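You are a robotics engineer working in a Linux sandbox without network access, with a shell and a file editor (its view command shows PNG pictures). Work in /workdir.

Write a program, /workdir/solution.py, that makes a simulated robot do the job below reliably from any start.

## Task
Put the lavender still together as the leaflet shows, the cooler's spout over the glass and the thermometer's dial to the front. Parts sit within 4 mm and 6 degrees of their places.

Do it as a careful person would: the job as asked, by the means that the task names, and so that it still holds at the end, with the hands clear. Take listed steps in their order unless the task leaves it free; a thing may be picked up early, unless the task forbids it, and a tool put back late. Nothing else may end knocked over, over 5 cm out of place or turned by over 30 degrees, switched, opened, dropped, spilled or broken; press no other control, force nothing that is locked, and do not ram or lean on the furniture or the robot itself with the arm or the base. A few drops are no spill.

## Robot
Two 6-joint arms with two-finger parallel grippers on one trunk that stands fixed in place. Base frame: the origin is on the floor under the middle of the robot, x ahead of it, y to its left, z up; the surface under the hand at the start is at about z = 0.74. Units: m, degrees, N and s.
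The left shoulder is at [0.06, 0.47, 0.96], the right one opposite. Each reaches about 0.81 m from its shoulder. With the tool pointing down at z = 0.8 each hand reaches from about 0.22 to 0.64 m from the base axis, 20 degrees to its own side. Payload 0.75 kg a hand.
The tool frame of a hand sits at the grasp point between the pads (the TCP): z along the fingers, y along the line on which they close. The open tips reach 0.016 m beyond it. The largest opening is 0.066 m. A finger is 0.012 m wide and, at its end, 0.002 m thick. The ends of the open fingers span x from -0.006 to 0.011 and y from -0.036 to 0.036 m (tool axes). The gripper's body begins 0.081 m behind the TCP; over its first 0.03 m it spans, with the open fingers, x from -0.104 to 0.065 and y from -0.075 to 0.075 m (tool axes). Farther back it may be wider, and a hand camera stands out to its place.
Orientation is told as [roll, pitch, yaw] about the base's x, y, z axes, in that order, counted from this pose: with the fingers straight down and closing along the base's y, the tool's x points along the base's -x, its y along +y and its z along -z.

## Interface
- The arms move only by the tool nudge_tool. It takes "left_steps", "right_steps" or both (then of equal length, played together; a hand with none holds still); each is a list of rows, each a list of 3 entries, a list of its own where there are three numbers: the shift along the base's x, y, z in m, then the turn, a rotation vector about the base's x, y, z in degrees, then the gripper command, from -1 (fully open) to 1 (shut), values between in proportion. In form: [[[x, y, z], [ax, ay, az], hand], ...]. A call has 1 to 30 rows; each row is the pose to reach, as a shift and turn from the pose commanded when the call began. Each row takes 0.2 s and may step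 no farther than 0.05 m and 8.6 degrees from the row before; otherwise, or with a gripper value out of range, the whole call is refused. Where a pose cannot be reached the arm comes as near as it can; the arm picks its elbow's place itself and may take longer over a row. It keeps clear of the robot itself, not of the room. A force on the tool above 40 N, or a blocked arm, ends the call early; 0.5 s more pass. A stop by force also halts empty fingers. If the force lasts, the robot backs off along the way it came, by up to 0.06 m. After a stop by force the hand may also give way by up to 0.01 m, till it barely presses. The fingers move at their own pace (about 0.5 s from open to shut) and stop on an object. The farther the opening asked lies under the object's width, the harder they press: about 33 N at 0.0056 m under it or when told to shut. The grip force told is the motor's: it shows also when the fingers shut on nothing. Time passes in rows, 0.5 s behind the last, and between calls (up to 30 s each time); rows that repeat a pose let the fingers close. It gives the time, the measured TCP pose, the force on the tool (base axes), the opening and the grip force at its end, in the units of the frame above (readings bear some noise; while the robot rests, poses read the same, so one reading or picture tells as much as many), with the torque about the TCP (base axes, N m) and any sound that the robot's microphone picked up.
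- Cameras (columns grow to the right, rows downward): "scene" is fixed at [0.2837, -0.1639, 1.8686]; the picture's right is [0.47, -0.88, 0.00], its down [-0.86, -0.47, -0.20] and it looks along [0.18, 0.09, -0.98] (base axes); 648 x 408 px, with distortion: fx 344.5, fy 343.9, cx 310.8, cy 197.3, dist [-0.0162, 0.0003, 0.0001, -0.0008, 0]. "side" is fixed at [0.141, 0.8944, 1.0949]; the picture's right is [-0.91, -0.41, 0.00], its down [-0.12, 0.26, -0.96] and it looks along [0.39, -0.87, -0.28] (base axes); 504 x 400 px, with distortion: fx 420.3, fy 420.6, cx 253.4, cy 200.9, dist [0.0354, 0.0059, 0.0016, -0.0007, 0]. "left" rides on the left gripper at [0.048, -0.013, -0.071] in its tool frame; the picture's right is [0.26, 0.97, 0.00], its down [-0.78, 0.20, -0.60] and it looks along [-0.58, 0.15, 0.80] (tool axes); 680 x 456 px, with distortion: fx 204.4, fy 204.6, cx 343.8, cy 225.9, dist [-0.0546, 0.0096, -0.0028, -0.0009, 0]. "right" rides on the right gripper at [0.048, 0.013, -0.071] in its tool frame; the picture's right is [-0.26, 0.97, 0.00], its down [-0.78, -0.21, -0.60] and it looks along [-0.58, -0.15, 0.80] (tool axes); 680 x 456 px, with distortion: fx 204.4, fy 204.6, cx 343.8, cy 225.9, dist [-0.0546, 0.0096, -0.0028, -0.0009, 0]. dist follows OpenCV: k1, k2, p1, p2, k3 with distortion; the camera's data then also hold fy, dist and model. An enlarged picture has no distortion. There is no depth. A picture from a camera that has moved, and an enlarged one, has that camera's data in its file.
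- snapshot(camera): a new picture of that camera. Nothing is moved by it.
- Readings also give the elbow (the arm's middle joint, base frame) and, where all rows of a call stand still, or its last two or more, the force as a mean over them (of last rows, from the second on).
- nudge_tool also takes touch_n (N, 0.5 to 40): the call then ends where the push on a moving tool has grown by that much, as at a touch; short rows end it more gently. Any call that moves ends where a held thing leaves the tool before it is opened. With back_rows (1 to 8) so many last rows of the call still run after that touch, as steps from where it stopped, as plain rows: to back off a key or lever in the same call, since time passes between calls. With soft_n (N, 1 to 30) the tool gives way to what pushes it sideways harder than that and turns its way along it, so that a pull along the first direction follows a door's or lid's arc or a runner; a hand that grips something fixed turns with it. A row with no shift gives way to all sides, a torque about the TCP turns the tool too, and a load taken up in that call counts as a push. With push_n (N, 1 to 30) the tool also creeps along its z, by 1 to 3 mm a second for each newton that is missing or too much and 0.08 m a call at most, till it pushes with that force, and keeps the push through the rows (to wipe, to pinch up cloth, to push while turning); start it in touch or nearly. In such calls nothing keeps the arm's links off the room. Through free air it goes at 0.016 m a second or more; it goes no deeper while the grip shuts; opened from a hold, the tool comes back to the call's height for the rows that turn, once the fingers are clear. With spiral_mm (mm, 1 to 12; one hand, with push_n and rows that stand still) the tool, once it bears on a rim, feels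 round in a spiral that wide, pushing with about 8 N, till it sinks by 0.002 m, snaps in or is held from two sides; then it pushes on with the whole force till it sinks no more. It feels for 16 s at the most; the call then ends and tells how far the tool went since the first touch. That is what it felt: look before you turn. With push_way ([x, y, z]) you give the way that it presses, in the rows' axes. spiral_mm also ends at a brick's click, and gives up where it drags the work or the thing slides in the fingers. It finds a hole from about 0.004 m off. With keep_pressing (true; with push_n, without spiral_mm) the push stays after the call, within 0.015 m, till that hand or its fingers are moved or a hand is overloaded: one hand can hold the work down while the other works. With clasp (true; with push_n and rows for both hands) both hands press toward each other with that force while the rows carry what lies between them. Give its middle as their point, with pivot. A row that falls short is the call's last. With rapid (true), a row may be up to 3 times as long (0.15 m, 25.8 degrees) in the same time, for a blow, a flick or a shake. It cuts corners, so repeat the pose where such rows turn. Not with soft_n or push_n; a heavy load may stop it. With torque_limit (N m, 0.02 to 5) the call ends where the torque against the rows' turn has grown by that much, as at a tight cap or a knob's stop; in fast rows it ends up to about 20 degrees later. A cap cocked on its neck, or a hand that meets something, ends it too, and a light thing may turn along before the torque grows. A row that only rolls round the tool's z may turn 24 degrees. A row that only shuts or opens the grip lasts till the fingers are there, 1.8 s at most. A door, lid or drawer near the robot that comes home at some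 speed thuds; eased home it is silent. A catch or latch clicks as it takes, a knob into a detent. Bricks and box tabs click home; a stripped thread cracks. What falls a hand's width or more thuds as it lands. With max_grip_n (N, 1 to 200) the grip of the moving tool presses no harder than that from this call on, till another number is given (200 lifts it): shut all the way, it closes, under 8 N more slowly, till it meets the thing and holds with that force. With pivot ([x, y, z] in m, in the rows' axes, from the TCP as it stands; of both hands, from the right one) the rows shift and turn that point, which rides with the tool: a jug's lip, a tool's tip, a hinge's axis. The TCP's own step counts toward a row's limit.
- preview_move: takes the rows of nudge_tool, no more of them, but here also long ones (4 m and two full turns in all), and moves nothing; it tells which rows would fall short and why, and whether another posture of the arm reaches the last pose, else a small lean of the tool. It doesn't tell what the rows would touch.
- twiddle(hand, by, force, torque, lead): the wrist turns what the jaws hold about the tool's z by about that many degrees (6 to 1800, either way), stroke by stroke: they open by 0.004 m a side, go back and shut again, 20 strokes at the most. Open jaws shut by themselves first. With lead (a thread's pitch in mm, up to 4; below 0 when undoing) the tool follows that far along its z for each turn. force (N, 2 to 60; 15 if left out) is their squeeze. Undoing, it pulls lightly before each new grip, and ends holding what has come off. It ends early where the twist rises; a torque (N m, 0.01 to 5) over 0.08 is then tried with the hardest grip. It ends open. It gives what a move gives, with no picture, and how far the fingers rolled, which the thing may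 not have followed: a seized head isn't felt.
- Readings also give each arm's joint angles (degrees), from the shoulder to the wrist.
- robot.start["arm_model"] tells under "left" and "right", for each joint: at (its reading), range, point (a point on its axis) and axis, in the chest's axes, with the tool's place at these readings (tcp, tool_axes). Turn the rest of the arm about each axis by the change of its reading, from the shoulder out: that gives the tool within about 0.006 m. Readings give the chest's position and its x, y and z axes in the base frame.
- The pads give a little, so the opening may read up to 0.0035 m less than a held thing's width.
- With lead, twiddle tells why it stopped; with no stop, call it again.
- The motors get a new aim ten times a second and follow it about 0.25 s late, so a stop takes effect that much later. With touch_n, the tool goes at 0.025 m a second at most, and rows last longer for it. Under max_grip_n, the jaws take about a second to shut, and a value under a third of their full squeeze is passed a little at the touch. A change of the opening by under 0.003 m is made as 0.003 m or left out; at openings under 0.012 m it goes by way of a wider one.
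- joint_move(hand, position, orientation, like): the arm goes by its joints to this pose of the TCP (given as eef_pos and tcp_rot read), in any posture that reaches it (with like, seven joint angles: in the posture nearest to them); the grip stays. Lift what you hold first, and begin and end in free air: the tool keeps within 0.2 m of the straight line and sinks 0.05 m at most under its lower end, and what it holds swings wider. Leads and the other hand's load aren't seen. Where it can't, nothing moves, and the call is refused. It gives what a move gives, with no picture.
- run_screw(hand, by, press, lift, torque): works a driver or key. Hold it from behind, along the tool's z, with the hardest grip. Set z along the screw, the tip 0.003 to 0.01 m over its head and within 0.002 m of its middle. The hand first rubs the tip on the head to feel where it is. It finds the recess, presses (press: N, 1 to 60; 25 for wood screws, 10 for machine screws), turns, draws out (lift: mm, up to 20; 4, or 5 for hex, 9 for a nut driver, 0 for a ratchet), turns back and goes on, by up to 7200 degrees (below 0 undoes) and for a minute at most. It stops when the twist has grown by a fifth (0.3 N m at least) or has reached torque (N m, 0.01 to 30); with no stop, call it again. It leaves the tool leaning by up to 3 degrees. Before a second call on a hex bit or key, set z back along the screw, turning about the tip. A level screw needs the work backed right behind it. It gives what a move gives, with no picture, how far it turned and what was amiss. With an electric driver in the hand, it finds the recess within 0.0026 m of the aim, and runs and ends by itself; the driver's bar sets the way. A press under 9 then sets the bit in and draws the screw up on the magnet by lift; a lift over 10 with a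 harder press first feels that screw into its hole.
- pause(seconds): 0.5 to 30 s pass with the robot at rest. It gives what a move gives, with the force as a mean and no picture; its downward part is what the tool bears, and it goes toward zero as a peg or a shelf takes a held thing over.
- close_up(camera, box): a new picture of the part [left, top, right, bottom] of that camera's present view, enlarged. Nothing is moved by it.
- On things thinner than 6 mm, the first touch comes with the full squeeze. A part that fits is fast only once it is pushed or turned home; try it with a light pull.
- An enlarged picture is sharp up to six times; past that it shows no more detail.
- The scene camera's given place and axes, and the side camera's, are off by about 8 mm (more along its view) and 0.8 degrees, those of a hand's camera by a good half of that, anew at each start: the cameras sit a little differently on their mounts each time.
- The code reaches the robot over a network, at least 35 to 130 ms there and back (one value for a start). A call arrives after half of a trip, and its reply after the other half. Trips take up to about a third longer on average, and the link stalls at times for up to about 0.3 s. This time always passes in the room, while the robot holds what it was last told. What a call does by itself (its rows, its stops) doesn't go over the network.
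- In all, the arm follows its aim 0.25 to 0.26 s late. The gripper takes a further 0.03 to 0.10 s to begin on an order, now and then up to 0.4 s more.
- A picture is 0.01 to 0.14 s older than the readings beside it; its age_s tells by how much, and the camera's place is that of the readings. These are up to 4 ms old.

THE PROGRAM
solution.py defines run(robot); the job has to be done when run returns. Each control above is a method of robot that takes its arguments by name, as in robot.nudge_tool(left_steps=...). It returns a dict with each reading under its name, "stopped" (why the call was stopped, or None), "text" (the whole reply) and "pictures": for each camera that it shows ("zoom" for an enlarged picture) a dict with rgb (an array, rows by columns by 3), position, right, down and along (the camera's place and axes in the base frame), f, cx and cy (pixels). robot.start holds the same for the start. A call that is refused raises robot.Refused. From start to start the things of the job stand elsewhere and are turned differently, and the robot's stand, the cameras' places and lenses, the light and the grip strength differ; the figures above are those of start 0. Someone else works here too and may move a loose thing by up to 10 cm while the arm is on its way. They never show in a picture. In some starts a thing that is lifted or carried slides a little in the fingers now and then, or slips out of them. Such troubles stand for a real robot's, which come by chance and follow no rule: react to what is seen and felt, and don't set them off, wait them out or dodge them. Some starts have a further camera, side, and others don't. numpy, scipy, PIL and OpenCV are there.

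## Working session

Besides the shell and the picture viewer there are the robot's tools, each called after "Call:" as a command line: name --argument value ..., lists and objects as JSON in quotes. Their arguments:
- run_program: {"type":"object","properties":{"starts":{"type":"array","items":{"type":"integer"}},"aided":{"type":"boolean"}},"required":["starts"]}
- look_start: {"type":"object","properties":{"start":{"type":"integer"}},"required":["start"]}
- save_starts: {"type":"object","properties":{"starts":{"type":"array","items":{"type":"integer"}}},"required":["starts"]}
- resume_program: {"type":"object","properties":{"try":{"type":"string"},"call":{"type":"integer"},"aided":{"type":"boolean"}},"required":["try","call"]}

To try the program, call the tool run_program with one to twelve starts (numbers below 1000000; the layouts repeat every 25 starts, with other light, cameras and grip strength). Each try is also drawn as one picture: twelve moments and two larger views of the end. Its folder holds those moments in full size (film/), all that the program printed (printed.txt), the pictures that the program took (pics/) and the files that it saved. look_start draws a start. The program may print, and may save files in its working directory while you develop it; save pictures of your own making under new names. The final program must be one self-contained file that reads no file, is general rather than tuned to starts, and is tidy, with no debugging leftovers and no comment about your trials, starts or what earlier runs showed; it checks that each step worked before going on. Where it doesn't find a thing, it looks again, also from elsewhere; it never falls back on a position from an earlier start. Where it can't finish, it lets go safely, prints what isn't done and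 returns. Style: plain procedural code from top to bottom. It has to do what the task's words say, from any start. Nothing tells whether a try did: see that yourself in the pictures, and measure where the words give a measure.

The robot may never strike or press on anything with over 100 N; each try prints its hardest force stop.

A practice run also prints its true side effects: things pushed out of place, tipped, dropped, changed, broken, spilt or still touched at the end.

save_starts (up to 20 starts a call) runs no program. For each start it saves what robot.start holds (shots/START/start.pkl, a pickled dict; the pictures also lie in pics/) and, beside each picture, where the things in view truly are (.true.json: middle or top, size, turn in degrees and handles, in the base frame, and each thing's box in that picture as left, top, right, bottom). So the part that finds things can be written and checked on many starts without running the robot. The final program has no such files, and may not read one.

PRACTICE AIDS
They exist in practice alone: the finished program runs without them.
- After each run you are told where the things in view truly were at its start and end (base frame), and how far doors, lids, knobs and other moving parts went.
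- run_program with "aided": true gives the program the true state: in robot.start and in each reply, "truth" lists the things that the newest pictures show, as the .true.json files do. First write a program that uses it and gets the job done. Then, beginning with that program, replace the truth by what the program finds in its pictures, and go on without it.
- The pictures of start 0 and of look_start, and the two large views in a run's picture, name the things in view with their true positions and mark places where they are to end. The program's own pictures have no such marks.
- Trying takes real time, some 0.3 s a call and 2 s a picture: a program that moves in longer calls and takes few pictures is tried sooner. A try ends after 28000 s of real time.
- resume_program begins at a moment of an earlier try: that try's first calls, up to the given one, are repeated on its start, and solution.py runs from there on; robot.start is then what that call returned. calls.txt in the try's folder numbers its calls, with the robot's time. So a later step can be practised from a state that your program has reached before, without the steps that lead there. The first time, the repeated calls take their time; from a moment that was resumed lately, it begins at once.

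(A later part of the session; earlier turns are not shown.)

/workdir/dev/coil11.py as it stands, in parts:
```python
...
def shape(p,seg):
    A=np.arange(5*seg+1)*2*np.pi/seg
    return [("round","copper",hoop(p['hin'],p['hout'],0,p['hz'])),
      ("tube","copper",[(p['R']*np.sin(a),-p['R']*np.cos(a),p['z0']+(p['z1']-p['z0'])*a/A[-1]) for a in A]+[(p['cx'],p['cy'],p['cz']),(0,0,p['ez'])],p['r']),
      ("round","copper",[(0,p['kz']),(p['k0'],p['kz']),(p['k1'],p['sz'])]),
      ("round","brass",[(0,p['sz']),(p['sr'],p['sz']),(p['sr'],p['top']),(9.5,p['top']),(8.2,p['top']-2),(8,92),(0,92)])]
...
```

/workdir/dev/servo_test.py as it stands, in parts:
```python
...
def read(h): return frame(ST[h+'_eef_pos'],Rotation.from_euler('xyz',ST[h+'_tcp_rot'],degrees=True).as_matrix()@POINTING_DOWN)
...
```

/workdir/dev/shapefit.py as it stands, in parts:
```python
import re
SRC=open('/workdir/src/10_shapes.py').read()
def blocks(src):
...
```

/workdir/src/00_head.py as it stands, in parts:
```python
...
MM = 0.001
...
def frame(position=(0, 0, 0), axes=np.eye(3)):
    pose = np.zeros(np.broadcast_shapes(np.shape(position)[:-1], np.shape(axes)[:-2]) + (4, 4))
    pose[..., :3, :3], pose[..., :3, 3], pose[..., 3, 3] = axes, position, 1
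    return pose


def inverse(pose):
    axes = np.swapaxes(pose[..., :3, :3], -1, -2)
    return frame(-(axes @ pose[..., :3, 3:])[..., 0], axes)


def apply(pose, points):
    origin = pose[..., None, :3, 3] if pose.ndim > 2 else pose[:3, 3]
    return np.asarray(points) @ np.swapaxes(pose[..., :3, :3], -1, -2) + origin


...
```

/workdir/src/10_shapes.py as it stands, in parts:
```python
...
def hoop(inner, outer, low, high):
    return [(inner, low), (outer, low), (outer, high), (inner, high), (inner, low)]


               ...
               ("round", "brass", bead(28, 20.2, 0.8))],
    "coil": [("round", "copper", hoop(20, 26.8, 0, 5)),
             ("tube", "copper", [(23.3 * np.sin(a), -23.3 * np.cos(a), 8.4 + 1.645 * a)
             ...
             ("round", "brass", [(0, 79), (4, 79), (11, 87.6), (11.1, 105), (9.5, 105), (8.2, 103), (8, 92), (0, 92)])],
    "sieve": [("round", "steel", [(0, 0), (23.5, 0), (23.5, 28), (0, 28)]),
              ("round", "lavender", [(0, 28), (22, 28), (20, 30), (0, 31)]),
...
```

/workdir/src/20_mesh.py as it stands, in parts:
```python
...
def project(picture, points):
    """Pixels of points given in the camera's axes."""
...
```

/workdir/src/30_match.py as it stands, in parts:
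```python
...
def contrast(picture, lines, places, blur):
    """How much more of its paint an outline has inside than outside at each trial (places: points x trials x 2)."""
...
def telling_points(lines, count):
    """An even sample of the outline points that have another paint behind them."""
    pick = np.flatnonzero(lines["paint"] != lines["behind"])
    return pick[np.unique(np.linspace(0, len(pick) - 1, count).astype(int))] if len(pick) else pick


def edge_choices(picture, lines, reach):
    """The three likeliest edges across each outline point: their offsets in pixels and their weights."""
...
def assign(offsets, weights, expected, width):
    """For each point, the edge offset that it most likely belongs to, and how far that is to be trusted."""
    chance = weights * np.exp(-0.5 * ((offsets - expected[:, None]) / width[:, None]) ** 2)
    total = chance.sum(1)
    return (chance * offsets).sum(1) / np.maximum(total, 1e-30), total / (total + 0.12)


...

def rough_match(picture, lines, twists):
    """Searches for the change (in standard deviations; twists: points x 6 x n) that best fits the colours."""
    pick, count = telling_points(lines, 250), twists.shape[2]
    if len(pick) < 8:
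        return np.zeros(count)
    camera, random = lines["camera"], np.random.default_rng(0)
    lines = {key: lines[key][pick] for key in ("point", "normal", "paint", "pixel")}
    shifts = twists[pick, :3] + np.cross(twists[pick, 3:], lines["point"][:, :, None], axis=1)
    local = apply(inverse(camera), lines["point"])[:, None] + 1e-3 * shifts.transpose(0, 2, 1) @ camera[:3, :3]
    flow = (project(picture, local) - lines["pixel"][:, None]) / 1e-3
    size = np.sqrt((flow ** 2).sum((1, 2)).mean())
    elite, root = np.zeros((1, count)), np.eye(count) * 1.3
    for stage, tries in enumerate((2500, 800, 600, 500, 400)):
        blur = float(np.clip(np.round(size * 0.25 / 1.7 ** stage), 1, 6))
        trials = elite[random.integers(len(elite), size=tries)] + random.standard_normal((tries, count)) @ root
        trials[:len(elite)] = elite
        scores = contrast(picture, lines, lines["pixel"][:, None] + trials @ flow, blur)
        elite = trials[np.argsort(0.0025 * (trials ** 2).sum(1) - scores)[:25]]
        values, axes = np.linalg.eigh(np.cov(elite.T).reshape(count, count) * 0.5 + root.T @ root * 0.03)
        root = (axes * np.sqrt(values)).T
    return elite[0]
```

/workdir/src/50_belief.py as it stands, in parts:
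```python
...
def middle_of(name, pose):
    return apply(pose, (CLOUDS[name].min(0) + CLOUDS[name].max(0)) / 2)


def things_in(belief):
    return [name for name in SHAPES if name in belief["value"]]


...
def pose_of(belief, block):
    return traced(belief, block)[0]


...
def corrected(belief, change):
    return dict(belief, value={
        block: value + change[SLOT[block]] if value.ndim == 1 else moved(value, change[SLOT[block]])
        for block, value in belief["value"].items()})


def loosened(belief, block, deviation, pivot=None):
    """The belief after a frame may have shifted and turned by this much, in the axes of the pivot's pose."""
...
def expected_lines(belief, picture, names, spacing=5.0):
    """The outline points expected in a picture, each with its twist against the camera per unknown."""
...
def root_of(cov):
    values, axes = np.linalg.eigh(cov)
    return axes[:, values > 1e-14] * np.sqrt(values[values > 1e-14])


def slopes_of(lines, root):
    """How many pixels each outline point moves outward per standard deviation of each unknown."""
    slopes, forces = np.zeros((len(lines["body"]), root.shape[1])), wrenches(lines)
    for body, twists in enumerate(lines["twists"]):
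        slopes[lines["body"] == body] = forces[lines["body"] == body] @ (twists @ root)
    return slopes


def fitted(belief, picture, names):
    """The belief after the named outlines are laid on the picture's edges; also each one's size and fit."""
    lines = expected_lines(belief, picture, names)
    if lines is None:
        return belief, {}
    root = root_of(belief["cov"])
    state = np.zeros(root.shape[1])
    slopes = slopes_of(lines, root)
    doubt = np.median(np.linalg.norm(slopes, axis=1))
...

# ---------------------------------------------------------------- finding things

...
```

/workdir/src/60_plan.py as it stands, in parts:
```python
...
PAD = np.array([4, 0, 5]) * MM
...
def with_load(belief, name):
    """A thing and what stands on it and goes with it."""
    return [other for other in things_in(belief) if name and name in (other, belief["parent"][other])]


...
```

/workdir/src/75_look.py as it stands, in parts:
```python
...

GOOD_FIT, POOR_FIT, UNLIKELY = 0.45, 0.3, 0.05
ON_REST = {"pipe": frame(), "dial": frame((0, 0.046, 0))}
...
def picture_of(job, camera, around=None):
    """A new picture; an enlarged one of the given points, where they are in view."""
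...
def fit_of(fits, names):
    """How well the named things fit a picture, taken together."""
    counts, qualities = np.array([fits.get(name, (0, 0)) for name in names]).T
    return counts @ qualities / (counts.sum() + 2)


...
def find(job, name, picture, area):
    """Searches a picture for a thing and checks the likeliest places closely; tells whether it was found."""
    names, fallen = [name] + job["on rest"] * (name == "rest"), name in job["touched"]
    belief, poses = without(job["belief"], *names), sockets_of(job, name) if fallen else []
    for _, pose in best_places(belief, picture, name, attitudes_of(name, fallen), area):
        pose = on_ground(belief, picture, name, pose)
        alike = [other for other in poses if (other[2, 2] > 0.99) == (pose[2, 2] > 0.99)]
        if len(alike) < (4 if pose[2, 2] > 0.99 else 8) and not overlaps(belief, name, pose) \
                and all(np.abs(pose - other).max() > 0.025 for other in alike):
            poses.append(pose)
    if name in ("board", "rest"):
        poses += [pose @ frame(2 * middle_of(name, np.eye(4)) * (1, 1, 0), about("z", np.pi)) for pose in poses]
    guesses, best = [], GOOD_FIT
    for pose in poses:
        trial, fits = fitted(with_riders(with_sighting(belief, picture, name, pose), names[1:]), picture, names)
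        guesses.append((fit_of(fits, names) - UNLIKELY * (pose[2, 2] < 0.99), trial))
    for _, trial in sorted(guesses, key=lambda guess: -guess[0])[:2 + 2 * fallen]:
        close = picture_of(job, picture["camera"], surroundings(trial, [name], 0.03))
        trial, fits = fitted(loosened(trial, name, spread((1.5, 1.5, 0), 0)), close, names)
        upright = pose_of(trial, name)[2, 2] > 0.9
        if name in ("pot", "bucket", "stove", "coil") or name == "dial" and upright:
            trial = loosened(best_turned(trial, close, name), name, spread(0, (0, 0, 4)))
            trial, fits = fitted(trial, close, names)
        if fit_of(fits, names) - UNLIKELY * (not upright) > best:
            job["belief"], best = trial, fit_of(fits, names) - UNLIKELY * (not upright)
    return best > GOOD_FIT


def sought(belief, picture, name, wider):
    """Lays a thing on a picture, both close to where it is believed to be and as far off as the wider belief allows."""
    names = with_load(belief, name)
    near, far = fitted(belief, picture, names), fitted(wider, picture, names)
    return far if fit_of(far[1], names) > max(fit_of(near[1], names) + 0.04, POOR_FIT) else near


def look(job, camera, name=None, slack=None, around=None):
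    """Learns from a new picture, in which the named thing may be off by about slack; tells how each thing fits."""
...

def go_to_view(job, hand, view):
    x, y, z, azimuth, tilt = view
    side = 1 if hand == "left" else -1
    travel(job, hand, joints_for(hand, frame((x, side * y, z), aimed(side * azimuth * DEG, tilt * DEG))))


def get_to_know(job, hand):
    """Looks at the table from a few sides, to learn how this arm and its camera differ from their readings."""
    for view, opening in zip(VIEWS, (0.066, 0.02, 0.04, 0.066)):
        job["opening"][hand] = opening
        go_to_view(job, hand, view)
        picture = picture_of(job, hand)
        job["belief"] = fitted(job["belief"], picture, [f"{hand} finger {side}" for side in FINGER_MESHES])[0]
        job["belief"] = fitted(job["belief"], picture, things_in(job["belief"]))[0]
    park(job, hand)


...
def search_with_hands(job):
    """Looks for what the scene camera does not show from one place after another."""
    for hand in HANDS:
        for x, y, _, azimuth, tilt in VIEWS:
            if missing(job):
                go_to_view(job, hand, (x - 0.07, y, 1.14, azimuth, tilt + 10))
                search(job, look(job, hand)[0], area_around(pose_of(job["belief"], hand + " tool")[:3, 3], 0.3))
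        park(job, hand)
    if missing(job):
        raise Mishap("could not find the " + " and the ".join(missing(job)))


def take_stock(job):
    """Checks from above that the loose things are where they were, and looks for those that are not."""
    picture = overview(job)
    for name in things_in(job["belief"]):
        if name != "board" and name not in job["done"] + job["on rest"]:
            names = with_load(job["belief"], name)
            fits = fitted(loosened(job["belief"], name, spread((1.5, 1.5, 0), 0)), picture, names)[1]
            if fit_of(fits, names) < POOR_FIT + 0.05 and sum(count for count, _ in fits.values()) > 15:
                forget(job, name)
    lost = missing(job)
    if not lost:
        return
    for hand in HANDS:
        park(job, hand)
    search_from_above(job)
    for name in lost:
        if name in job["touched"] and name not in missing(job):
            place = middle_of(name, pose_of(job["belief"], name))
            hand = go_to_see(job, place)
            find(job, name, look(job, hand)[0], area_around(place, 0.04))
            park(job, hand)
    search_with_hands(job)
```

```bash
cd /workdir; cat dev/hooks.py dev/base.py dev/fake.py dev/t_search.py dev/nearfar.py dev/seg.sh; ls dev runs
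```

```text
# ======== dev hooks
import time as _time, pickle as _pickle, builtins as _bi
_LOG=open('log.txt','w')
def _p(*a,**k): _bi.print(*a,file=_LOG,flush=True)
np.set_printoptions(suppress=True, precision=1, linewidth=200)
_TN={'spirit burner':'burner','stove ring':'stove','still pot':'pot','still column':'column','lavender sieve':'sieve','onion dome':'dome','catch glass':'glass','cooler pedestal':'pedestal','cooler bucket':'bucket','cooling coil':'coil','swan neck pipe':'pipe','dial thermometer':'dial','pipe rest':'rest'}
_D={'calls':0,'pics':0,'truth':{},'looks':[],'job':None,'t0':_time.time(),'servo':[],'reply':None}
class _Robot:
    def __init__(s,r): s._r=r;s.start=r.start;s.Refused=r.Refused
    def __getattr__(s,k):
        f=getattr(s._r,k)
        def g(**a):
            r=f(**a);_D['calls']+=1
            if r.get('pictures'): _D['pics']+=1
            elif 't' in r: _D['reply']=r
            for t in r.get('truth') or []: _D['truth'][_TN.get(t['name'],t['name'])]=dict(t,call=_D['calls'])
            if r.get('stopped'): _p('   STOPPED',k,r['stopped'],'|',r['text'][:80].replace('\n',' '))
            return r
        return g
def _wrap(name,after=None,before=None):
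    f=globals()[name]
    def g(*a,**k):
        s=before(*a,**k) if before else None
        r=f(*a,**k)
        if after: after(r,s,*a,**k)
        return r
    globals()[name]=g
def _head(tag):
    def b(job,*a,**k):
        _D['job']=job
        _p('[%d %.0fs] %s'%(_D['calls'],_time.time()-_D['t0'],tag),*[x for x in a if isinstance(x,str)])
        if tag=='take':
            n,x=a;f=lambda t:'az%d t%d r%d'%(np.arctan2(t[1,2],t[0,2])/DEG,np.arccos(-t[2,2])/DEG,np.arcsin(t[2,1])/DEG)
            _p('   plan',x.hand,'%.1f'%x.cost,f(x.start.pose@x.grasp),'->',f(x.goal.pose@x.grasp),x.goal.support,x.goal.pose[:3,3]/MM)
        if tag in('take','put'): _D['name']=a[0]
    return b
def _vs_truth(job,n):
    t=_D['truth'].get(n);p=pose_of(job['belief'],n)
    s='%s at %s tilt %.1f yaw %.0f'%(n,(p[:3,3]-(0,0,TABLE))/MM,np.arccos(min(1,p[2,2]))/DEG,yaw_of(p)/DEG)
    if t and t['call']==_D['calls']:
        c=apply(p,np.array({'bucket':(-10.5,0,42.5),'pipe':(0,-85,80),'dial':(0,0,48.4),'rest':(0,-67.5,50)}.get(n,(0,0,CLOUDS[n][:,2].max()/2/MM)))*MM)
        s+=' | est-true %s foot %.0f tilt %s yaw %s'%((c-t['centre'])/MM,(t['foot_top_z'][0]-TABLE)/MM,t['tilt'],t['yaw']+90)
    return s
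def _look_b(job,camera,*a,**k): return job['belief']
def _look_a(r,b0,job,camera,*a,**k):
    P,fits=r;n=_D.get('name');b=job['belief']
    s='   look%d %s '%(_D['pics'],camera)+' '.join('%s%d:%d'%(m[:3],v[0],v[1]*100) for m,v in fits.items())
    if camera in HANDS: s+=' | tool %s'%((pose_of(b,camera+' tool')-pose_of(b0,camera+' tool'))[:3,3]/MM)
    if n in b['value']:
        if n in job['held'].values() and n in b0['value']:
            d=b['value'][n]@inverse(b0['value'][n]);s+=' inhand %s %s'%((apply(d,PAD)-PAD)/MM,turn_of(d[:3,:3])/DEG)
        s+='\n       '+_vs_truth(job,n)
    _p(s,flush=True)
    _D['looks'].append((_D['pics'],{k:v for k,v in P.items() if k not in('rgb','smooth','table','maps')},dict(b0,cov=b0['cov'].astype('f')),dict(b,cov=None),dict(job['held']),n,dict(_D['truth'])))
def _settle_b(job,hand,goal,points,*a,**k): return _D['calls'],miss_of(job,hand,goal,points)
def _settle_a(r,s,job,hand,goal,points,*a,**k):
    m=miss_of(job,hand,goal,points)
    _p('   settle %d: %.1f,%.1f -> %.1f,%.1f'%(_D['calls']-s[0],s[1][0]/MM,s[1][1]/MM,m[0]/MM,m[1]/MM),'' if r else 'FAIL','trim',np.round(job['trim'][hand]/DEG,2).tolist())
def _glide_a(r,s,job,hand,goal,*a,**k):
    _p('   glide miss',(pose_of(job['belief'],hand+' tool')-goal)[:3,3]/MM,'F',_D['reply'][hand+'_contact_force'])
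def _play_a(r,s,job,hand,commands,**k):
    _D['servo'].append((hand,job['held'][hand],np.array(commands)[-4:],job['belief']['joints'][hand],_D['reply'][hand+'_contact_force'],_D['calls']))
def _open_a(r,s,job,hand,o,**k): _p('   opening %.1f -> %.1f force %s'%(o/MM,job['belief']['width'][hand]/MM,_D['reply'][hand+'_gripper_force']))
def _find_a(r,s,job,n,*a,**k): _p('   find',n,r,_vs_truth(job,n) if r else '')
for _n in ('take_stock','get_to_know','take','put','free_hands','set_down','search_with_hands','go_to_see','resting_places','forget'): _wrap(_n,before=_head(_n))
_wrap('look',_look_a,_look_b);_wrap('settle',_settle_a,_settle_b);_wrap('glide',_glide_a);_wrap('set_opening',_open_a);_wrap('play',_play_a);_wrap('find',_find_a)
_wrap('read_coil',lambda r,s,job:_p('   read_coil',_vs_truth(job,'coil')));_wrap('lower',lambda r,s,*a:_p('   lower',r));_wrap('is_seated',lambda r,s,job,n:_p('   seated',n,r,(inverse(seat_of(job,n).pose)@pose_of(job['belief'],n))[:3,3]/MM))
class Mishap(Exception):
    def __init__(s,m): super().__init__(m);_p('   MISHAP',_D['calls'],m)
_run=run
def run(robot):
    try: _run(_Robot(robot))
    except Exception:
        import traceback;_p(traceback.format_exc());print(traceback.format_exc()[-400:])
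    print('END',_D['calls'],'calls',_D['pics'],'pics %.0fs cpu %.0fs'%(_time.time()-_D['t0'],_time.process_time()))
    _pickle.dump({'looks':_D['looks'],'servo':_D['servo'],'tints':{c:colour_cast(p) for c,p in robot.start['pictures'].items()}},open('log.pkl','wb'))
import os;os.environ["OPENBLAS_NUM_THREADS"]="1"
import pickle,glob,json,time,sys
for f in sorted(glob.glob('/workdir/src/[0-8]*.py')): exec(compile(open(f).read(),f,'exec'))
np.set_printoptions(suppress=True, precision=2, linewidth=200)
TN={'spirit burner':'burner','stove ring':'stove','still pot':'pot','still column':'column','lavender sieve':'sieve','onion dome':'dome','catch glass':'glass','cooler pedestal':'pedestal','cooler bucket':'bucket','cooling coil':'coil','swan neck pipe':'pipe','dial thermometer':'dial'}
def true_poses(truth):
    out={}
    for n,t in truth.items():
        if n not in TN: continue
        k=TN[n];R=about('z',(t['yaw']+90)*DEG)
        off={'bucket':(10.5,0,0),'pipe':(0,85,0)}.get(k,(0,0,0))
        p=np.array(t['centre'])+R@np.array(off)*MM;p[2]=TABLE
        out[k]=frame(p,R)
    if 'pipe' in out: out['rest']=out['pipe'].copy()
    return out
def draw(P,lines,scale=1,extra=None):
    im=cv2.resize(P['rgb'][...,::-1],None,fx=scale,fy=scale,interpolation=cv2.INTER_CUBIC).copy()
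    if lines is not None:
        for i,u in enumerate((lines['pixel']+0.5)*scale-0.5):
            col=(0,255,0) if extra is None or extra[i] else (255,0,255)
            cv2.circle(im,(int(round(u[0]*16)),int(round(u[1]*16))),12,col,-1,cv2.LINE_AA,4)
    return im
def sheet(ims,cols,path,size=None):
    if size: ims=[cv2.resize(i,size,interpolation=cv2.INTER_AREA) for i in ims]
    h=max(i.shape[0] for i in ims);w=max(i.shape[1] for i in ims)
    ims=[cv2.copyMakeBorder(i,0,h-i.shape[0],0,w-i.shape[1],0) for i in ims]
    ims+=[ims[0]*0]*(-len(ims)%cols)
    cv2.imwrite(path,np.vstack([np.hstack(ims[i:i+cols]) for i in range(0,len(ims),cols)]))
R0=np.diag([-1.,1,-1])
def read_tool(st,h): return frame(st[h+'_eef_pos'],Rotation.from_euler('xyz',st[h+'_tcp_rot'],degrees=True).as_matrix()@R0)
def warp(P,cam,c,u,v,w,h,s):
    a=(np.arange(w)-w/2)/s/1000;b=(h/2-np.arange(h))/s/1000
    X=np.array(c)+a[None,:,None]*np.array(u)+b[:,None,None]*np.array(v)
    U=project(P,apply(inverse(cam),X)).astype('f')
    return cv2.remap(P['rgb'][...,::-1],U[...,0],U[...,1],cv2.INTER_CUBIC)
def grid(im,s,step=10,c=(0,0),lab=2):
    h,w=im.shape[:2];o=im.copy();G=[(k,int(round(w/2+(k*step-c[0])*s)),int(round(h/2-(k*step-c[1])*s))) for k in range(-60,61)]
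    for k,x,y in G: cv2.line(o,(x,0),(x,h),(255,255,0),1);cv2.line(o,(0,y),(w,y),(255,255,0),1)
    o=cv2.addWeighted(o,0.25,im,0.75,0)
    for k,x,y in G:
        if k%lab==0: cv2.putText(o,str(k*step),(x-8,12),0,0.4,(0,0,255),1);cv2.putText(o,str(k*step),(0,y+4),0,0.4,(0,0,255),1)
    return o
def shot(s):
    st=pickle.load(open(f'/workdir/shots/{s}/start.pkl','rb'));tr={}
    for f in glob.glob(f'/workdir/shots/{s}/pics/*.true.json'):
        for t in json.load(open(f))['things']: tr[t['name']]=t
    return st,true_poses(tr)
exec(open('/workdir/dev/base.py').read())
class Fake:
    def __init__(s,D): s.D=D;s.n=0
    def snapshot(s,camera): s.n+=1;return {'pictures':{camera:s.D['full'][camera]}}
    def close_up(s,camera,box):
        s.n+=1;F=s.D['full'][camera];h,w=F['rgb'].shape[:2]
        cs=np.array([[box[0],box[1]],[box[2],box[3]],[box[0],box[3]],[box[2],box[1]]],float)[:,None]
        K=np.array([[F['f'],0,F['cx']],[0,F['fy'],F['cy']],[0,0,1]]);u=cv2.undistortPoints(cs,K,np.array(F['dist'],float))[:,0]
        lo,hi=u.min(0),u.max(0);f=min(w/(hi[0]-lo[0]),h/(hi[1]-lo[1]));c=np.array([w,h])/2-f*(lo+hi)/2
        X=np.stack(list(np.meshgrid((np.arange(w)-c[0])/f,(np.arange(h)-c[1])/f))+[np.ones((h,w))],-1)
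        out=np.zeros((h,w,3),np.uint8)
        for T in [F]+sorted(s.D['tiles'][camera],key=lambda T:T['f']):
            U=project(T,X).astype('f');m=inside(T,U,1)
            if m.any():
                src=T['rgb'] if T['f']<1.3*f else cv2.GaussianBlur(T['rgb'],(0,0),0.35*T['f']/f)
                out[m]=cv2.remap(src,U[...,0],U[...,1],cv2.INTER_CUBIC)[m]
        P={k:F[k] for k in('position','right','down','along')}
        return {'pictures':{'zoom':dict(P,rgb=out,f=f,cx=c[0],cy=c[1])}}
def fake_job(path):
    D=pickle.load(open(path+'/data.pkl','rb'));T=true_poses(D['truth']);T['board']=frame([.5124,0,TABLE]);T['dial']=T['rest']@ON_REST['dial']
    job={"robot":Fake(D),"lenses":D['start'],"colours":{},"belief":D['belief'],"leaflet":0.7,"held":dict.fromkeys(HANDS),"on rest":list(ON_REST),"touched":set(),"done":[],"opening":dict.fromkeys(HANDS,FULL_OPENING)}
    return job,T
def errors(job,T):
    b=job['belief'];out=[]
    P={n:pose_of(b,n) for n in things_in(b)};off=np.median([P[n][:2,3]-T[n][:2,3] for n in P],0)
    for n in T:
        if n not in P: out.append(n+':MISSING');continue
        d=np.linalg.norm(P[n][:2,3]-T[n][:2,3]-off)/MM;y=0 if n in ROUND else wrap(yaw_of(P[n])-yaw_of(T[n]),2*np.pi/ALIKE_TURNS.get(n,1))/DEG
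        if d>12 or abs(y)>4: out.append('%s:%.0fmm,%.0fdeg'%(n,d,y))
    return ' '.join(out)
exec(open('/workdir/dev/fake.py').read())
_f=fitted
for path in sys.argv[1:]:
    job,T=fake_job(path);t=time.time()
    search_from_above(job)
    print(path[-2:],'%.0fs'%(time.time()-t),job['robot'].n,errors(job,T),flush=True)
exec(open('/workdir/dev/why.py').read().split("\nif __name__")[0])
def err(l,b,n):
    t=l['truth'].get(n);p=pose_of(b,n)
    c=apply(p,np.array({'bucket':(-10.5,0,42.5),'pipe':(0,-85,80),'dial':(0,0,48.4),'rest':(0,-67.5,50)}.get(n,(0,0,CLOUDS[n][:,2].max()/2/MM)))*MM)
    return (c-t['centre'])/MM,np.arccos(min(1,p[2,2]))/DEG,t['tilt']
for run in sys.argv[1:]:
    L=load_looks(run);last=None;cnt=0
    for k,l in L.items():
        n=l['name']
        if n not in l['held'].values() or l['held'].get(l['meta']['camera'])!=n or n not in l['truth']: continue
        if n=='coil':
            cnt+=1
            if cnt>25: continue
        P,b,res=relook(l,SLID)
        marks=np.r_[feet_of(n),[np.array(GRIPS[n][0].centre)*MM]]
        pts=[apply(t['value'][n],marks) for t,f in res]
        d=np.linalg.norm(pts[0]-pts[1],axis=1).max()/MM
        q=[fit_of(f,with_load(b,n)) for t,f in res]
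        if d>2.5:
            e=[err(l,t,n) for t,f in res];e0=err(l,b,n)
            print(run[-2:],k,n,'d %.1f q %.2f %.2f'%(d,*q),'FAR' if q[1]>q[0]+.04 else '   ','n',[int(f.get(n,(0,))[0]) for t,f in res],'tilt %.1f %.1f true %s'%(e[0][1],e[1][1],e[0][2]),np.round(e[0][0],1),np.round(e[1][0],1),'prev',None if last is None else np.round(last,1),flush=True)
        last=err(l,l['b'],n)[0]
#!/bin/bash
# seg.sh run from to [maxlines]
awk "/$2/{p=1} /$3/{if(p)exit} p" runs/$1/log.txt | grep -v "${G:-glide miss\|settle}" | sed 's/| tool \[[^]]*\]//; s/boa[0-9:]* //; s/res[0-9:]* //; s/bur[0-9:]* //; s/sto[0-9:]* //; s/  */ /g' | cut -c1-${W:-175} | head -${4:-60}
dev:
ba.py
base.py
coil1.py
coil10.py
coil11.py
coil2.py
coil3.py
coil4.py
coil5.py
coil6.py
coil7.py
coil8.py
coil9.py
coil_looks.pkl
collect.py
collect2.py
collect3.py
colours.pkl
colours_collect.py
colours_fit.py
dbg22.py
dbg38.py
dbg_find.py
dbg_rest.py
fake.py
fingers.py
hooks.py
ident.py
ident2.py
ident_an.py
kin0.py
kin1.py
kinerr.pkl
kinerr.py
kinfit.py
kinfit2.py
loc0.pkl
loc10.pkl
loc4.pkl
localize.py
mounts.pkl
nearfar.py
over.py
paint_samples.pkl
quals.py
relook.py
rows22.pkl
sagfit.py
seg.sh
servo_test.py
shapefit.py
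shapes_v0.py
shapes_v1.py
shapes_v2_ba.py
shapes_v3.py
t_dial.py
t_fallen.py
t_find.py
t_fit.py
t_pipe.py
t_plan.py
t_search.py
t_servo.py
t_stage.py
view0.py
why.py

runs:
002_start1
004_start0
005_start4
006_start0
006_start10
007_start0
008_start0
008_start10
008_start4
009_start0
009_start4
009_start7
010_start0
011_start0
012_start0
012_start4
013_start0
013_start1
013_start2
013_start3
013_start5
013_start6
014_start0
015_start0
015_start11
015_start3
016_start0
016_start11
016_start3
016_start5
017_start1
017_start22
017_start3
017_start8
018_start22
019_start0
019_start1
019_start11
019_start22
019_start3
019_start4
019_start5
019_start8
020_start26
020_start27
020_start28
020_start29
020_start31
020_start32
020_start34
020_start35
020_start37
020_start38
020_start43
020_start47
021_start31
021_start38
021_start50
021_start51
021_start52
021_start53
021_start54
021_start55
021_start57
021_start58
021_start59
021_start60
```

```bash
cd /workdir; cp -r src old/src021; cat dev/why.py dev/relook.py dev/coil10.py dev/coil11.py; dev/seg.sh 020_start47 "put coil" MISHAP 70
```

```text
exec(open('/workdir/dev/relook.py').read().split("\nif __name__")[0])
def relook(l,slack):
    P=pic_of(l);belief=l['b0'];name=l['name']
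    others=[o for o in things_in(belief) if o not in with_load(belief,name)]
    trial,fits=fitted(belief,P,others)
    sound=[o for o in fits if fits[o][1]>POOR_FIT]
    belief=trial if len(sound)==len(fits) else fitted(belief,P,sound)[0]
    held=name in l['held'].values()
    pivot=pose_of(belief,belief['parent'][name])@frame(PAD) if held else frame(middle_of(name,pose_of(belief,name)))
    return P,belief,[fitted(loosened(belief,name,s,pivot),P,with_load(belief,name)) for s in (slack/6,slack)]
if __name__=='__main__':
    L=load_looks(sys.argv[1]);ims=[]
    for k in sys.argv[2:]:
        l=L[int(k)];P,b,res=relook(l,SLID);n=l['name']
        ims.append(overlay(l,b,focus=n,raw=True,size=(450,400)))
        for t,f in res:
            d=t['value'][n]@inverse(b['value'][n]);print(k,f,turn_of(d[:3,:3])/DEG,(apply(d,PAD)-PAD)/MM)
            ims.append(overlay(l,t,focus=n,size=(450,400)))
    sheet(ims,3,'/workdir/v/a.png')
exec(open('/workdir/dev/base.py').read())
def load_looks(run):
    L=pickle.load(open(f'/workdir/runs/{run}/log.pkl','rb'));fs=sorted((f for f in glob.glob(f'/workdir/runs/{run}/pics/*.png') if not os.path.basename(f).startswith('000_')),key=lambda f:int(os.path.basename(f).split('_')[0]))
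    tabs={};out={}
    for k,P,b0,b,held,n,truth in L['looks']: out[k]=dict(meta=P,b0=dict(b0,cov=b0['cov'].astype(float)),b=dict(b,cov=b0['cov'].astype(float)),held=held,name=n,truth=truth,file=fs[k-1],tint=L['tints'][P['camera']])
    return out
_T={}
def pic_of(l):
    key=tuple(l['tint'])
    if key not in _T: _T[key]=colour_table(l['tint'])
    return prepare(dict(l['meta'],rgb=cv2.imread(l['file'])[...,::-1].copy()),_T[key])
def overlay(l,b=None,names=None,focus=None,size=(680,456),raw=False):
    P=pic_of(l);b=b or l['b'];lines=expected_lines(b,P,names or things_in(b),3)
    s=1;im=None
    if focus:
        u=lines['pixel'][lines['name']==focus];c=(u.min(0)+u.max(0))/2;h=max(np.ptp(u,axis=0)/size)*.75*np.array(size);s=size[0]/h[0]/2
        im=draw(P,None if raw else lines,s);x,y=((c-h)*s).astype(int)
        im=cv2.warpAffine(im,np.float32([[1,0,-x],[0,1,-y]]),size)
    return im if im is not None else draw(P,None if raw else lines)
if __name__=='__main__':
    L=load_looks(sys.argv[1]);focus=sys.argv[2] if sys.argv[2]!='-' else None
    sheet([overlay(L[int(k.rstrip('r'))],focus=focus,raw=k.endswith('r')) for k in sys.argv[3:]],2,'/workdir/v/a.png')
exec(open('/workdir/dev/fake.py').read())
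import os
def coil_views():
    out=[]
    for path in sorted(glob.glob('runs/021_start*')):
        job,T=fake_job(path);D=job['robot'].D
        for h in HANDS:
            P=D['tiles'][h][2];P=prepare(dict(P,camera=h),colour_table(colour_cast(D['start'][h])))
            b=with_frame(job['belief'],'coil',T['coil'],spread((8,8,1),(.1,.1,.01)))
            for _ in range(2):
                b,f=fitted(loosened(b,'coil',spread((2,2,2),(1,1,0))),P,['coil'])
            out.append((path[-2:],h,P,b,f))
    return out
def crop(P,b,n,raw=False,size=(450,450),sp=4):
    L=expected_lines(b,P,[n],sp);u=L['pixel'];c=(u.min(0)+u.max(0))/2;hh=np.ptp(u,axis=0).max()*.55;s=size[0]/hh/2
    im=draw(P,None if raw else L,s);x,y=((c-hh)*s).astype(int)
    return cv2.warpAffine(im,np.float32([[1,0,-x],[0,1,-y]]),size)
if __name__=='__main__':
    V=coil_views();ims=[]
    for s,h,P,b,f in V: print(s,h,int(P['f']),f,round(yaw_of(pose_of(b,'coil'))/DEG))
    good=sorted([v for v in V if 'coil' in v[4]],key=lambda v:-v[4]['coil'][0])
    for s,h,P,b,f in good[:6]: ims+=[crop(P,b,'coil',True),crop(P,b,'coil')]
    sheet(ims,4,'v/a.png',(400,400))
exec(open('/workdir/dev/coil10.py').read().split("\nif __name__")[0])
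exec(open('/workdir/dev/relook.py').read().split("\nif __name__")[0].split('\n',1)[1])
def shape(p,seg):
    A=np.arange(5*seg+1)*2*np.pi/seg
    return [("round","copper",hoop(p['hin'],p['hout'],0,p['hz'])),
      ("tube","copper",[(p['R']*np.sin(a),-p['R']*np.cos(a),p['z0']+(p['z1']-p['z0'])*a/A[-1]) for a in A]+[(p['cx'],p['cy'],p['cz']),(0,0,p['ez'])],p['r']),
      ("round","copper",[(0,p['kz']),(p['k0'],p['kz']),(p['k1'],p['sz'])]),
      ("round","brass",[(0,p['sz']),(p['sr'],p['sz']),(p['sr'],p['top']),(9.5,p['top']),(8.2,p['top']-2),(8,92),(0,92)])]
p=dict(hin=20,hout=26.8,hz=5,R=23.5,z0=8.4,z1=60.1,cx=10,cy=-15.5,cz=65,ez=79.5,r=3.5,kz=79,k0=3.5,k1=9,sz=87.6,sr=11.1,top=105)
seg=int(sys.argv[1])
V=[(P,b) for s,h,P,b,f in coil_views() if f.get('coil',(0,0))[1]>.62 and (s,h) not in(('54','left'),('55','left'))]
for run in ('27','31','35','43','47','29','32','37'):
    L=load_looks('020_start'+run);k=0
    for l in L.values():
        if l['name']=='coil' and l['meta']['camera']=='right' and l['meta']['f']<300 and k<4 and np.abs(middle_of('coil',pose_of(l['b'],'coil'))-pose_of(l['b'],'right tool')[:3,3]).max()<.12:
            k+=1
            if k in(1,3):
                b=l['b'];q=pose_of(b,'coil');b=dict(b,cov=b['cov']*0)
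                b=with_frame(b,'coil',frame(q[:3,3],about('z',(l['truth']['coil']['yaw']+90)*DEG)),spread((1,1,.5),(.2,.2,.01)))
                V.append((pic_of(l),b))
print(len(V))
def setp(p): MESHES['coil']=build_mesh(shape(p,seg))
def score():
    t=[]
    for P,b in V:
        L=expected_lines(b,P,['coil'],4.);w=np.hypot(.6,.25*MM*L['scale'])
        tr=assign(*edge_choices(P,L,4),np.zeros(len(w)),w)[1];t.append(tr.mean())
    return np.mean(t)
for it,step in enumerate((.8,.5,.4,.25)):
    setp(p);V=[(P,fitted(loosened(b,'coil',spread((.7,.7,.7),(.2,.2,0))),P,['coil'])[0]) for P,b in V];s0=score()
    for k in p:
        st=step*(2 if k in('cx','cy','cz','ez','kz','k0','k1') else .6)
        ss=[]
        for d in(-st,st): setp(dict(p,**{k:p[k]+d}));ss.append(score())
        c=ss[0]+ss[1]-2*s0;d=np.clip(st*.5*(ss[0]-ss[1])/c,-st,st) if c<0 else st*np.sign(ss[1]-ss[0])
        setp(dict(p,**{k:p[k]+d}));s1=score()
        if s1>s0: p[k]+=d;s0=s1
    print(seg,it,round(s0,4),{k:round(float(v),1) for k,v in p.items()},flush=True)
[248 721s] put coil
 look110 right gla20:17 pot50:66 buc22:51 col58:40 dom47:78 pip50:71 coi38:64 inhand [ 0.2 0.1 -0.3] [-0.1 0. -0.5]
 coil at [534.2 -84.1 194.2] tilt 0.5 yaw 0 | est-true [ 2.7 -2.3 2.7] foot 191 tilt 1 yaw -6.0
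 look111 right gla15:25 pot54:68 buc19:57 col66:52 dom48:75 pip62:64 coi40:64 inhand [ 0.1 0.1 -0.2] [-0.4 -0.2 -0.2]
 coil at [532.6 -85.7 185.2] tilt 0.4 yaw -0 | est-true [ 3.3 -2.5 2.7] foot 182 tilt 1 yaw -6.0
 look112 right pot73:74 buc59:69 col56:67 dom17:82 dia44:80 coi35:82 inhand [ 0.9 -0.2 1.8] [ 0.2 11.9 -0.1]
 coil at [538.2 -63.8 108. ] tilt 12.0 yaw -0 | est-true [5.8 8.5 3.4] foot 103 tilt 1 yaw -6.0
 look113 right pot79:69 buc78:64 col15:80 pip6:8 dia45:75 coi37:80 inhand [-0.4 0.1 -0.9] [0.1 0.2 0.5]
 coil at [533.8 -81.7 102.2] tilt 0.7 yaw -0 | est-true [4.8 5.7 1.7] foot 96 tilt 7 yaw -4.0
 lower False
 look114 right gla6:11 pot54:67 buc19:43 col71:47 sie7:56 dom15:85 pip85:80 dia15:85 coi52:67 inhand [-0.3 -0. -0.1] [-0.3 -1.7 -0. ]
 coil at [533.9 -84.1 196.8] tilt 0.8 yaw -0 | est-true [3.7 3.5 2.2] foot 191 tilt 6 yaw -4.0
 look115 right gla5:4 pot58:70 buc25:63 col74:49 sie10:56 dom10:84 pip88:77 dia11:84 coi44:72 inhand [-0. 0. -0.1] [-0. -0.8 -0.2]
 coil at [533.5 -85.3 183.4] tilt 0.7 yaw 0 | est-true [3.6 2.3 1.9] foot 178 tilt 6 yaw -4.0
 look116 right pot81:72 buc75:65 col27:78 pip10:46 dia43:75 coi36:81 inhand [ 0.2 0. -0.3] [ 0.4 0.2 -0.1]
 coil at [532.7 -83.3 107. ] tilt 0.3 yaw 0 | est-true [3.7 2.5 2.5] foot 102 tilt 5 yaw -4.0
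 look117 right pot78:74 buc73:67 col32:78 dia45:75 coi36:81 inhand [ 0.3 -0. 0.3] [ 0.1 0. -0. ]
 coil at [533.8 -80. 102.2] tilt 1.2 yaw -1 | est-true [4.6 4.9 2.7] foot 96 tilt 7 yaw -4.0
 lower False
 look118 right gla7:7 pot51:71 buc17:37 col68:45 dom18:85 pip89:76 dia5:58 coi49:62 inhand [-0.2 0. -0. ] [ 0.1 -0.9 -0.4]
 coil at [533.2 -80.8 195.1] tilt 0.5 yaw -0 | est-true [4.1 3.7 2.6] foot 189 tilt 6 yaw -4.0
 look119 right gla6:5 pot58:73 buc26:58 col73:52 dom13:86 pip91:71 dia10:85 coi43:72 inhand [-0.1 0. 0.4] [-0.5 -0.1 -0.4]
 coil at [533.9 -86. 183. ] tilt 0.6 yaw 0 | est-true [4.4 3.3 1.5] foot 177 tilt 7 yaw -4.0
 look120 right pot77:73 buc76:66 col32:79 pip6:3 dia44:73 coi36:77 inhand [ 0.1 -0.1 -0. ] [ 0.1 0. -0.2]
 coil at [534.1 -85.2 106.8] tilt 0.1 yaw 0 | est-true [4. 3.8 2.3] foot 101 tilt 7 yaw -4.0
 look121 right pot80:68 buc70:70 col32:81 dia45:76 coi37:77 inhand [ 0.1 -0.1 0.1] [ 0.1 -0.6 0. ]
 coil at [534.2 -82.5 102. ] tilt 0.3 yaw 0 | est-true [4. 5.3 1.5] foot 96 tilt 7 yaw -4.0
 lower False
 look122 right gla11:7 pot51:72 buc19:38 col70:44 dom18:86 pip83:77 dia7:66 coi48:62 inhand [-0.1 0.1 -0.2] [ 0.1 -0.8 -0.1]
 coil at [533.1 -84. 193.4] tilt 0.6 yaw 0 | est-true [4.1 4.5 1.9] foot 188 tilt 7 yaw -4.0
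 look123 right gla9:7 pot57:72 buc23:53 col69:47 dom18:85 pip85:75 dia9:69 coi47:65 inhand [-0.1 -0. 0. ] [ 0.1 -0.3 -0.3]
 coil at [531.5 -84.7 183.4] tilt 0.5 yaw 0 | est-true [4.5 3.7 1.9] foot 178 tilt 7 yaw -4.0
 look124 right pot78:73 buc72:65 col41:77 pip2:36 dia43:74 coi36:80 inhand [0.5 0. 0.1] [ 0.5 3.4 -0. ]
 coil at [533.2 -77.6 108. ] tilt 3.6 yaw 0 | est-true [4.6 6.2 2.4] foot 102 tilt 6 yaw -4.0
 look125 right pot78:71 buc78:64 col33:80 pip3:49 dia47:77 coi36:81 inhand [ 0. -0.1 0.2] [0. 0.1 0.1]
 coil at [533.2 -79.1 102.3] tilt 0.9 yaw -1 | est-true [4.8 7.1 1.8] foot 96 tilt 9 yaw -4.0
 lower False
 look126 right gla8:9 pot54:70 buc23:34 col70:51 dom19:86 pip93:77 dia15:86 coi50:63 inhand [-0.2 -0. -0. ] [ 0. -0.9 0.1]
 coil at [533.1 -81.6 192.1] tilt 0.2 yaw -1 | est-true [5. 6.5 1.6] foot 186 tilt 9 yaw -5.0
 look127 right gla5:12 pot59:71 buc23:59 col75:50 dom14:87 pip92:76 dia18:81 coi47:66 inhand [-0.2 -0.1 0.4] [-0.1 -0.2 0.2]
 coil at [528.5 -85.9 183.9] tilt 0.2 yaw -0 | est-true [3.6 6.1 1.4] foot 178 tilt 9 yaw -4.0
 look128 right pot79:71 buc76:65 col33:77 pip15:52 dia42:76 coi37:84 inhand [-0. 0. -0.8] [0.2 0.4 0.2]
 coil at [530.4 -85.4 109.4] tilt 0.7 yaw -0 | est-true [3.2 5. 1.9] foot 104 tilt 5 yaw -3.0
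 look129 right pot84:73 buc71:73 col32:77 pip7:3 dia43:77 coi36:81 inhand [ 0.3 -0.1 0.2] [0.1 0.3 0.1]
 coil at [532.7 -81.6 102.5] tilt 1.3 yaw -1 | est-true [3.2 6.4 1.9] foot 97 tilt 7 yaw -3.0
 lower False
```

```bash
cd /workdir; python3 - <<'EOF'
import re
def sub(path, old, new, count=1):
    s=open(path).read()
    assert s.count(old)>=1,(path,old[:60])
    if count==1: assert s.count(old)==1,(path,old[:60],s.count(old))
    open(path,'w').write(s.replace(old,new))
# coil model
s=open('src/10_shapes.py').read()
a=s.index('    "coil": [');b=s.index('    "sieve": [')
s=s[:a]+'''    "coil": [("round", "copper", hoop(20.2, 26.9, 0, 5.3)),
             ("tube", "copper", [(23.5 * np.sin(a), -23.5 * np.cos(a), 8.2 + 1.649 * a)
                                 for a in np.arange(81) * np.pi / 8] + [(11, -15.1, 65), (0, 0, 78)], 3.6),
             ("round", "copper", [(0, 80), (3.5, 80), (8.4, 88)]),
             ("round", "brass", [(0, 88), (11.2, 88), (11.2, 105.1), (9.5, 105.1), (8.2, 103), (8, 92), (0, 92)])],
'''+s[b:]
open('src/10_shapes.py','w').write(s)

# rough match over several pictures
s=open('src/30_match.py').read()
a=s.index('def rough_match')
s=s[:a]+'''def flow_of(picture, lines, changes):
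    """A sample of the outline points, each with its way through the picture per unit of each change."""
    pick, camera = telling_points(lines, 250), lines["camera"]
    twists = (lines["twists"] @ changes)[lines["body"][pick]]
    lines = {key: lines[key][pick] for key in ("point", "normal", "paint", "pixel")}
    shifts = twists[:, :3] + np.cross(twists[:, 3:], lines["point"][:, :, None], axis=1)
    local = apply(inverse(camera), lines["point"])[:, None] + 1e-3 * shifts.transpose(0, 2, 1) @ camera[:3, :3]
    return dict(lines, flow=(project(picture, local) - lines["pixel"][:, None]) / 1e-3)


def rough_match(views, changes):
    """Searches for the mix of these changes (each one standard deviation) that best fits the pictures' colours."""
    views = [(picture, flow_of(picture, lines, changes)) for picture, lines in views
             if len(telling_points(lines, 250)) >= 8]
    count, random = changes.shape[1], np.random.default_rng(0)
    elite, root = np.zeros((1, count)), np.eye(count) * 1.3
    for stage, tries in enumerate((2500, 800, 600, 500, 400) if views else ()):
        trials = elite[random.integers(len(elite), size=tries)] + random.standard_normal((tries, count)) @ root
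        trials[:len(elite)] = elite
        costs = 0.0025 * (trials ** 2).sum(1)
        for picture, lines in views:
            size = np.sqrt((lines["flow"] ** 2).sum((1, 2)).mean())
            blur = float(np.clip(np.round(size * 0.25 / 1.7 ** stage), 1, 6))
            costs -= contrast(picture, lines, lines["pixel"][:, None] + trials @ lines["flow"], blur) / len(views)
        elite = trials[np.argsort(costs)[:25]]
        values, axes = np.linalg.eigh(np.cov(elite.T).reshape(count, count) * 0.5 + root.T @ root * 0.03)
        root = (axes * np.sqrt(values)).T
    return elite[0]
'''
open('src/30_match.py','w').write(s)

s=open('src/50_belief.py').read()
a=s.index('def fitted(');b=s.index('# ---------------------------------------------------------------- finding things')
s=s[:a]+'''def views_of(belief, pictures, names):
    """The pictures that should show any of the named outlines, each with these."""
    views = [(picture, expected_lines(belief, picture, names)) for picture in pictures]
    return [(picture, lines) for picture, lines in views if lines is not None]


def evidence(picture, lines, root, slack):
    """For each outline point: its slopes, the edges near it, how wide to look, its share, and what it tells of."""
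    slopes = slopes_of(lines, root)
    blur = np.hypot(0.8, 0.35 * MM * lines["scale"])
    width = np.hypot(blur, slack * np.clip(1.5 * np.linalg.norm(slopes, axis=1), 1, 4.5))
    offsets, weights = edge_choices(picture, lines, int(np.clip(2.2 * width.max(), 4, 12)))
    share = np.minimum(1, 50 / np.bincount(lines["body"])[lines["body"]])
    return slopes, offsets, weights, width, share, np.where(lines["paint"] != lines["behind"], lines["name"], "")


def fitted(belief, pictures, names):
    """The belief after the named outlines are laid on the pictures' edges; also each one's size and fit."""
    views = views_of(belief, pictures, names)
    if not views:
        return belief, {}
    root = root_of(belief["cov"])
    state = np.zeros(root.shape[1])
    slopes = [slopes_of(lines, root) for _, lines in views]
    doubt = max(np.median(np.linalg.norm(rows, axis=1)) for rows in slopes)
    if doubt > 2.5:
        main = np.linalg.eigh(sum(rows.T @ rows / (rows ** 2).sum() for rows in slopes))[1]
        main = main[:, ::-1][:, :4 + 2 * len(views)]
        state = main @ rough_match(views, root @ main)
    for slack in (1, 0.5, 0.2, 0) if doubt > 2.5 else (1, 0.4, 0):
        if state.any():
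            views = views_of(corrected(belief, root @ state), pictures, names)
            if not views:
                return belief, {}
        columns = zip(*(evidence(picture, lines, root, slack) for picture, lines in views))
        slopes, offsets, weights, width, share, telling = map(np.concatenate, columns)
        step = np.zeros(len(state))
        for _ in range(3):
            aims, trust = assign(offsets, weights, slopes @ step, width)
            weighted = slopes.T * (trust * share / width ** 2)
            information = np.eye(len(state)) + weighted @ slopes
            step = np.linalg.solve(information, weighted @ aims - state)
        state = state + step
    belief = dict(corrected(belief, root @ state), cov=root @ np.linalg.solve(information, root.T))
    shown = {name: telling == name for name in names if name in telling}
    return belief, {name: (rows.sum(), np.average(trust[rows], weights=share[rows])) for name, rows in shown.items()}


'''+s[b:]
open('src/50_belief.py','w').write(s)

L='src/75_look.py'
sub(L,'names[1:]), picture, names)','names[1:]), [picture], names)')
sub(L,'0), 0)), close, names)','0), 0)), [close], names)')
sub(L,'fitted(trial, close, names)','fitted(trial, [close], names)')
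sub(L,'fitted(job["belief"], picture, [f','fitted(job["belief"], [picture], [f')
sub(L,'fitted(job["belief"], picture, things_in','fitted(job["belief"], [picture], things_in')
sub(L,'0), 0)), picture, names)[1]','0), 0)), [picture], names)[1]')
s=open(L).read()
a=s.index('def sought(');b=s.index('def go_to_view')
s=s[:a]+'''def look(job, camera, around=None, but=None):
    """Takes a picture and learns from all that fits it, but for the named thing."""
    picture, belief = picture_of(job, camera, around), job["belief"]
    trial, fits = fitted(belief, [picture], [name for name in things_in(belief) if name not in with_load(belief, but)])
    sound = [name for name in fits if fits[name][1] > POOR_FIT]
    job["belief"] = trial if len(sound) == len(fits) else fitted(belief, [picture], sound)[0]
    return picture


def refind(job, pictures, name, slack):
    """Lays a thing on the pictures, close to its believed pose or else off by about slack; tells whether it fits."""
    belief, names = job["belief"], with_load(job["belief"], name)
    held = name in job["held"].values()
    pivot = pose_of(belief, belief["parent"][name]) @ frame(PAD) if held else \\
        frame(middle_of(name, pose_of(belief, name)))
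    near, far = (fitted(loosened(belief, name, slack * part, pivot), pictures, names) for part in (1 / 6, 1))
    trial, fits = far if fit_of(far[1], names) > max(fit_of(near[1], names) + UNLIKELY, POOR_FIT) else near
    if fit_of(fits, names) > FAIR_FIT:
        job["belief"] = trial
    return fit_of(fits, names) > FAIR_FIT


'''+s[b:]
s=s.replace('GOOD_FIT, POOR_FIT, UNLIKELY = 0.45, 0.3, 0.05','GOOD_FIT, FAIR_FIT, POOR_FIT, UNLIKELY = 0.45, 0.35, 0.3, 0.05')
s=s.replace('POOR_FIT + 0.05 and','FAIR_FIT and').replace('look(job, hand)[0]','look(job, hand)')
open(L,'w').write(s)
EOF
grep -n "look(\|fitted(" src/*.py
```

```text
src/50_belief.py:202:def fitted(belief, pictures, names):
src/75_look.py:105:        trial, fits = fitted(with_riders(with_sighting(belief, picture, name, pose), names[1:]), [picture], names)
src/75_look.py:109:        trial, fits = fitted(loosened(trial, name, spread((1.5, 1.5, 0), 0)), [close], names)
src/75_look.py:113:            trial, fits = fitted(trial, [close], names)
src/75_look.py:119:def look(job, camera, around=None, but=None):
src/75_look.py:122:    trial, fits = fitted(belief, [picture], [name for name in things_in(belief) if name not in with_load(belief, but)])
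src/75_look.py:124:    job["belief"] = trial if len(sound) == len(fits) else fitted(belief, [picture], sound)[0]
src/75_look.py:134:    near, far = (fitted(loosened(belief, name, slack * part, pivot), pictures, names) for part in (1 / 6, 1))
src/75_look.py:153:        job["belief"] = fitted(job["belief"], [picture], [f"{hand} finger {side}" for side in FINGER_MESHES])[0]
src/75_look.py:154:        job["belief"] = fitted(job["belief"], [picture], things_in(job["belief"]))[0]
src/75_look.py:197:    pictures = [look(job, camera, around=surroundings(job["belief"], ["coil"], 0.03))[0] for camera in HANDS]
src/75_look.py:202:            trial, fits = fitted(trial, picture, ["coil"])
src/75_look.py:216:                search(job, look(job, hand), area_around(pose_of(job["belief"], hand + " tool")[:3, 3], 0.3))
src/75_look.py:228:            fits = fitted(loosened(job["belief"], name, spread((1.5, 1.5, 0), 0)), [picture], names)[1]
src/75_look.py:241:            find(job, name, look(job, hand), area_around(place, 0.04))
src/80_handle.py:61:        fits = look(job, hand, name, wider * slack)[1]
src/80_handle.py:69:        look(job, HANDS[hand == "left"], name, slack / 3, surroundings(job["belief"], [name, STEPS[name][0]], 0.01))
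src/80_handle.py:127:    look(job, hand, name, SLID)
```

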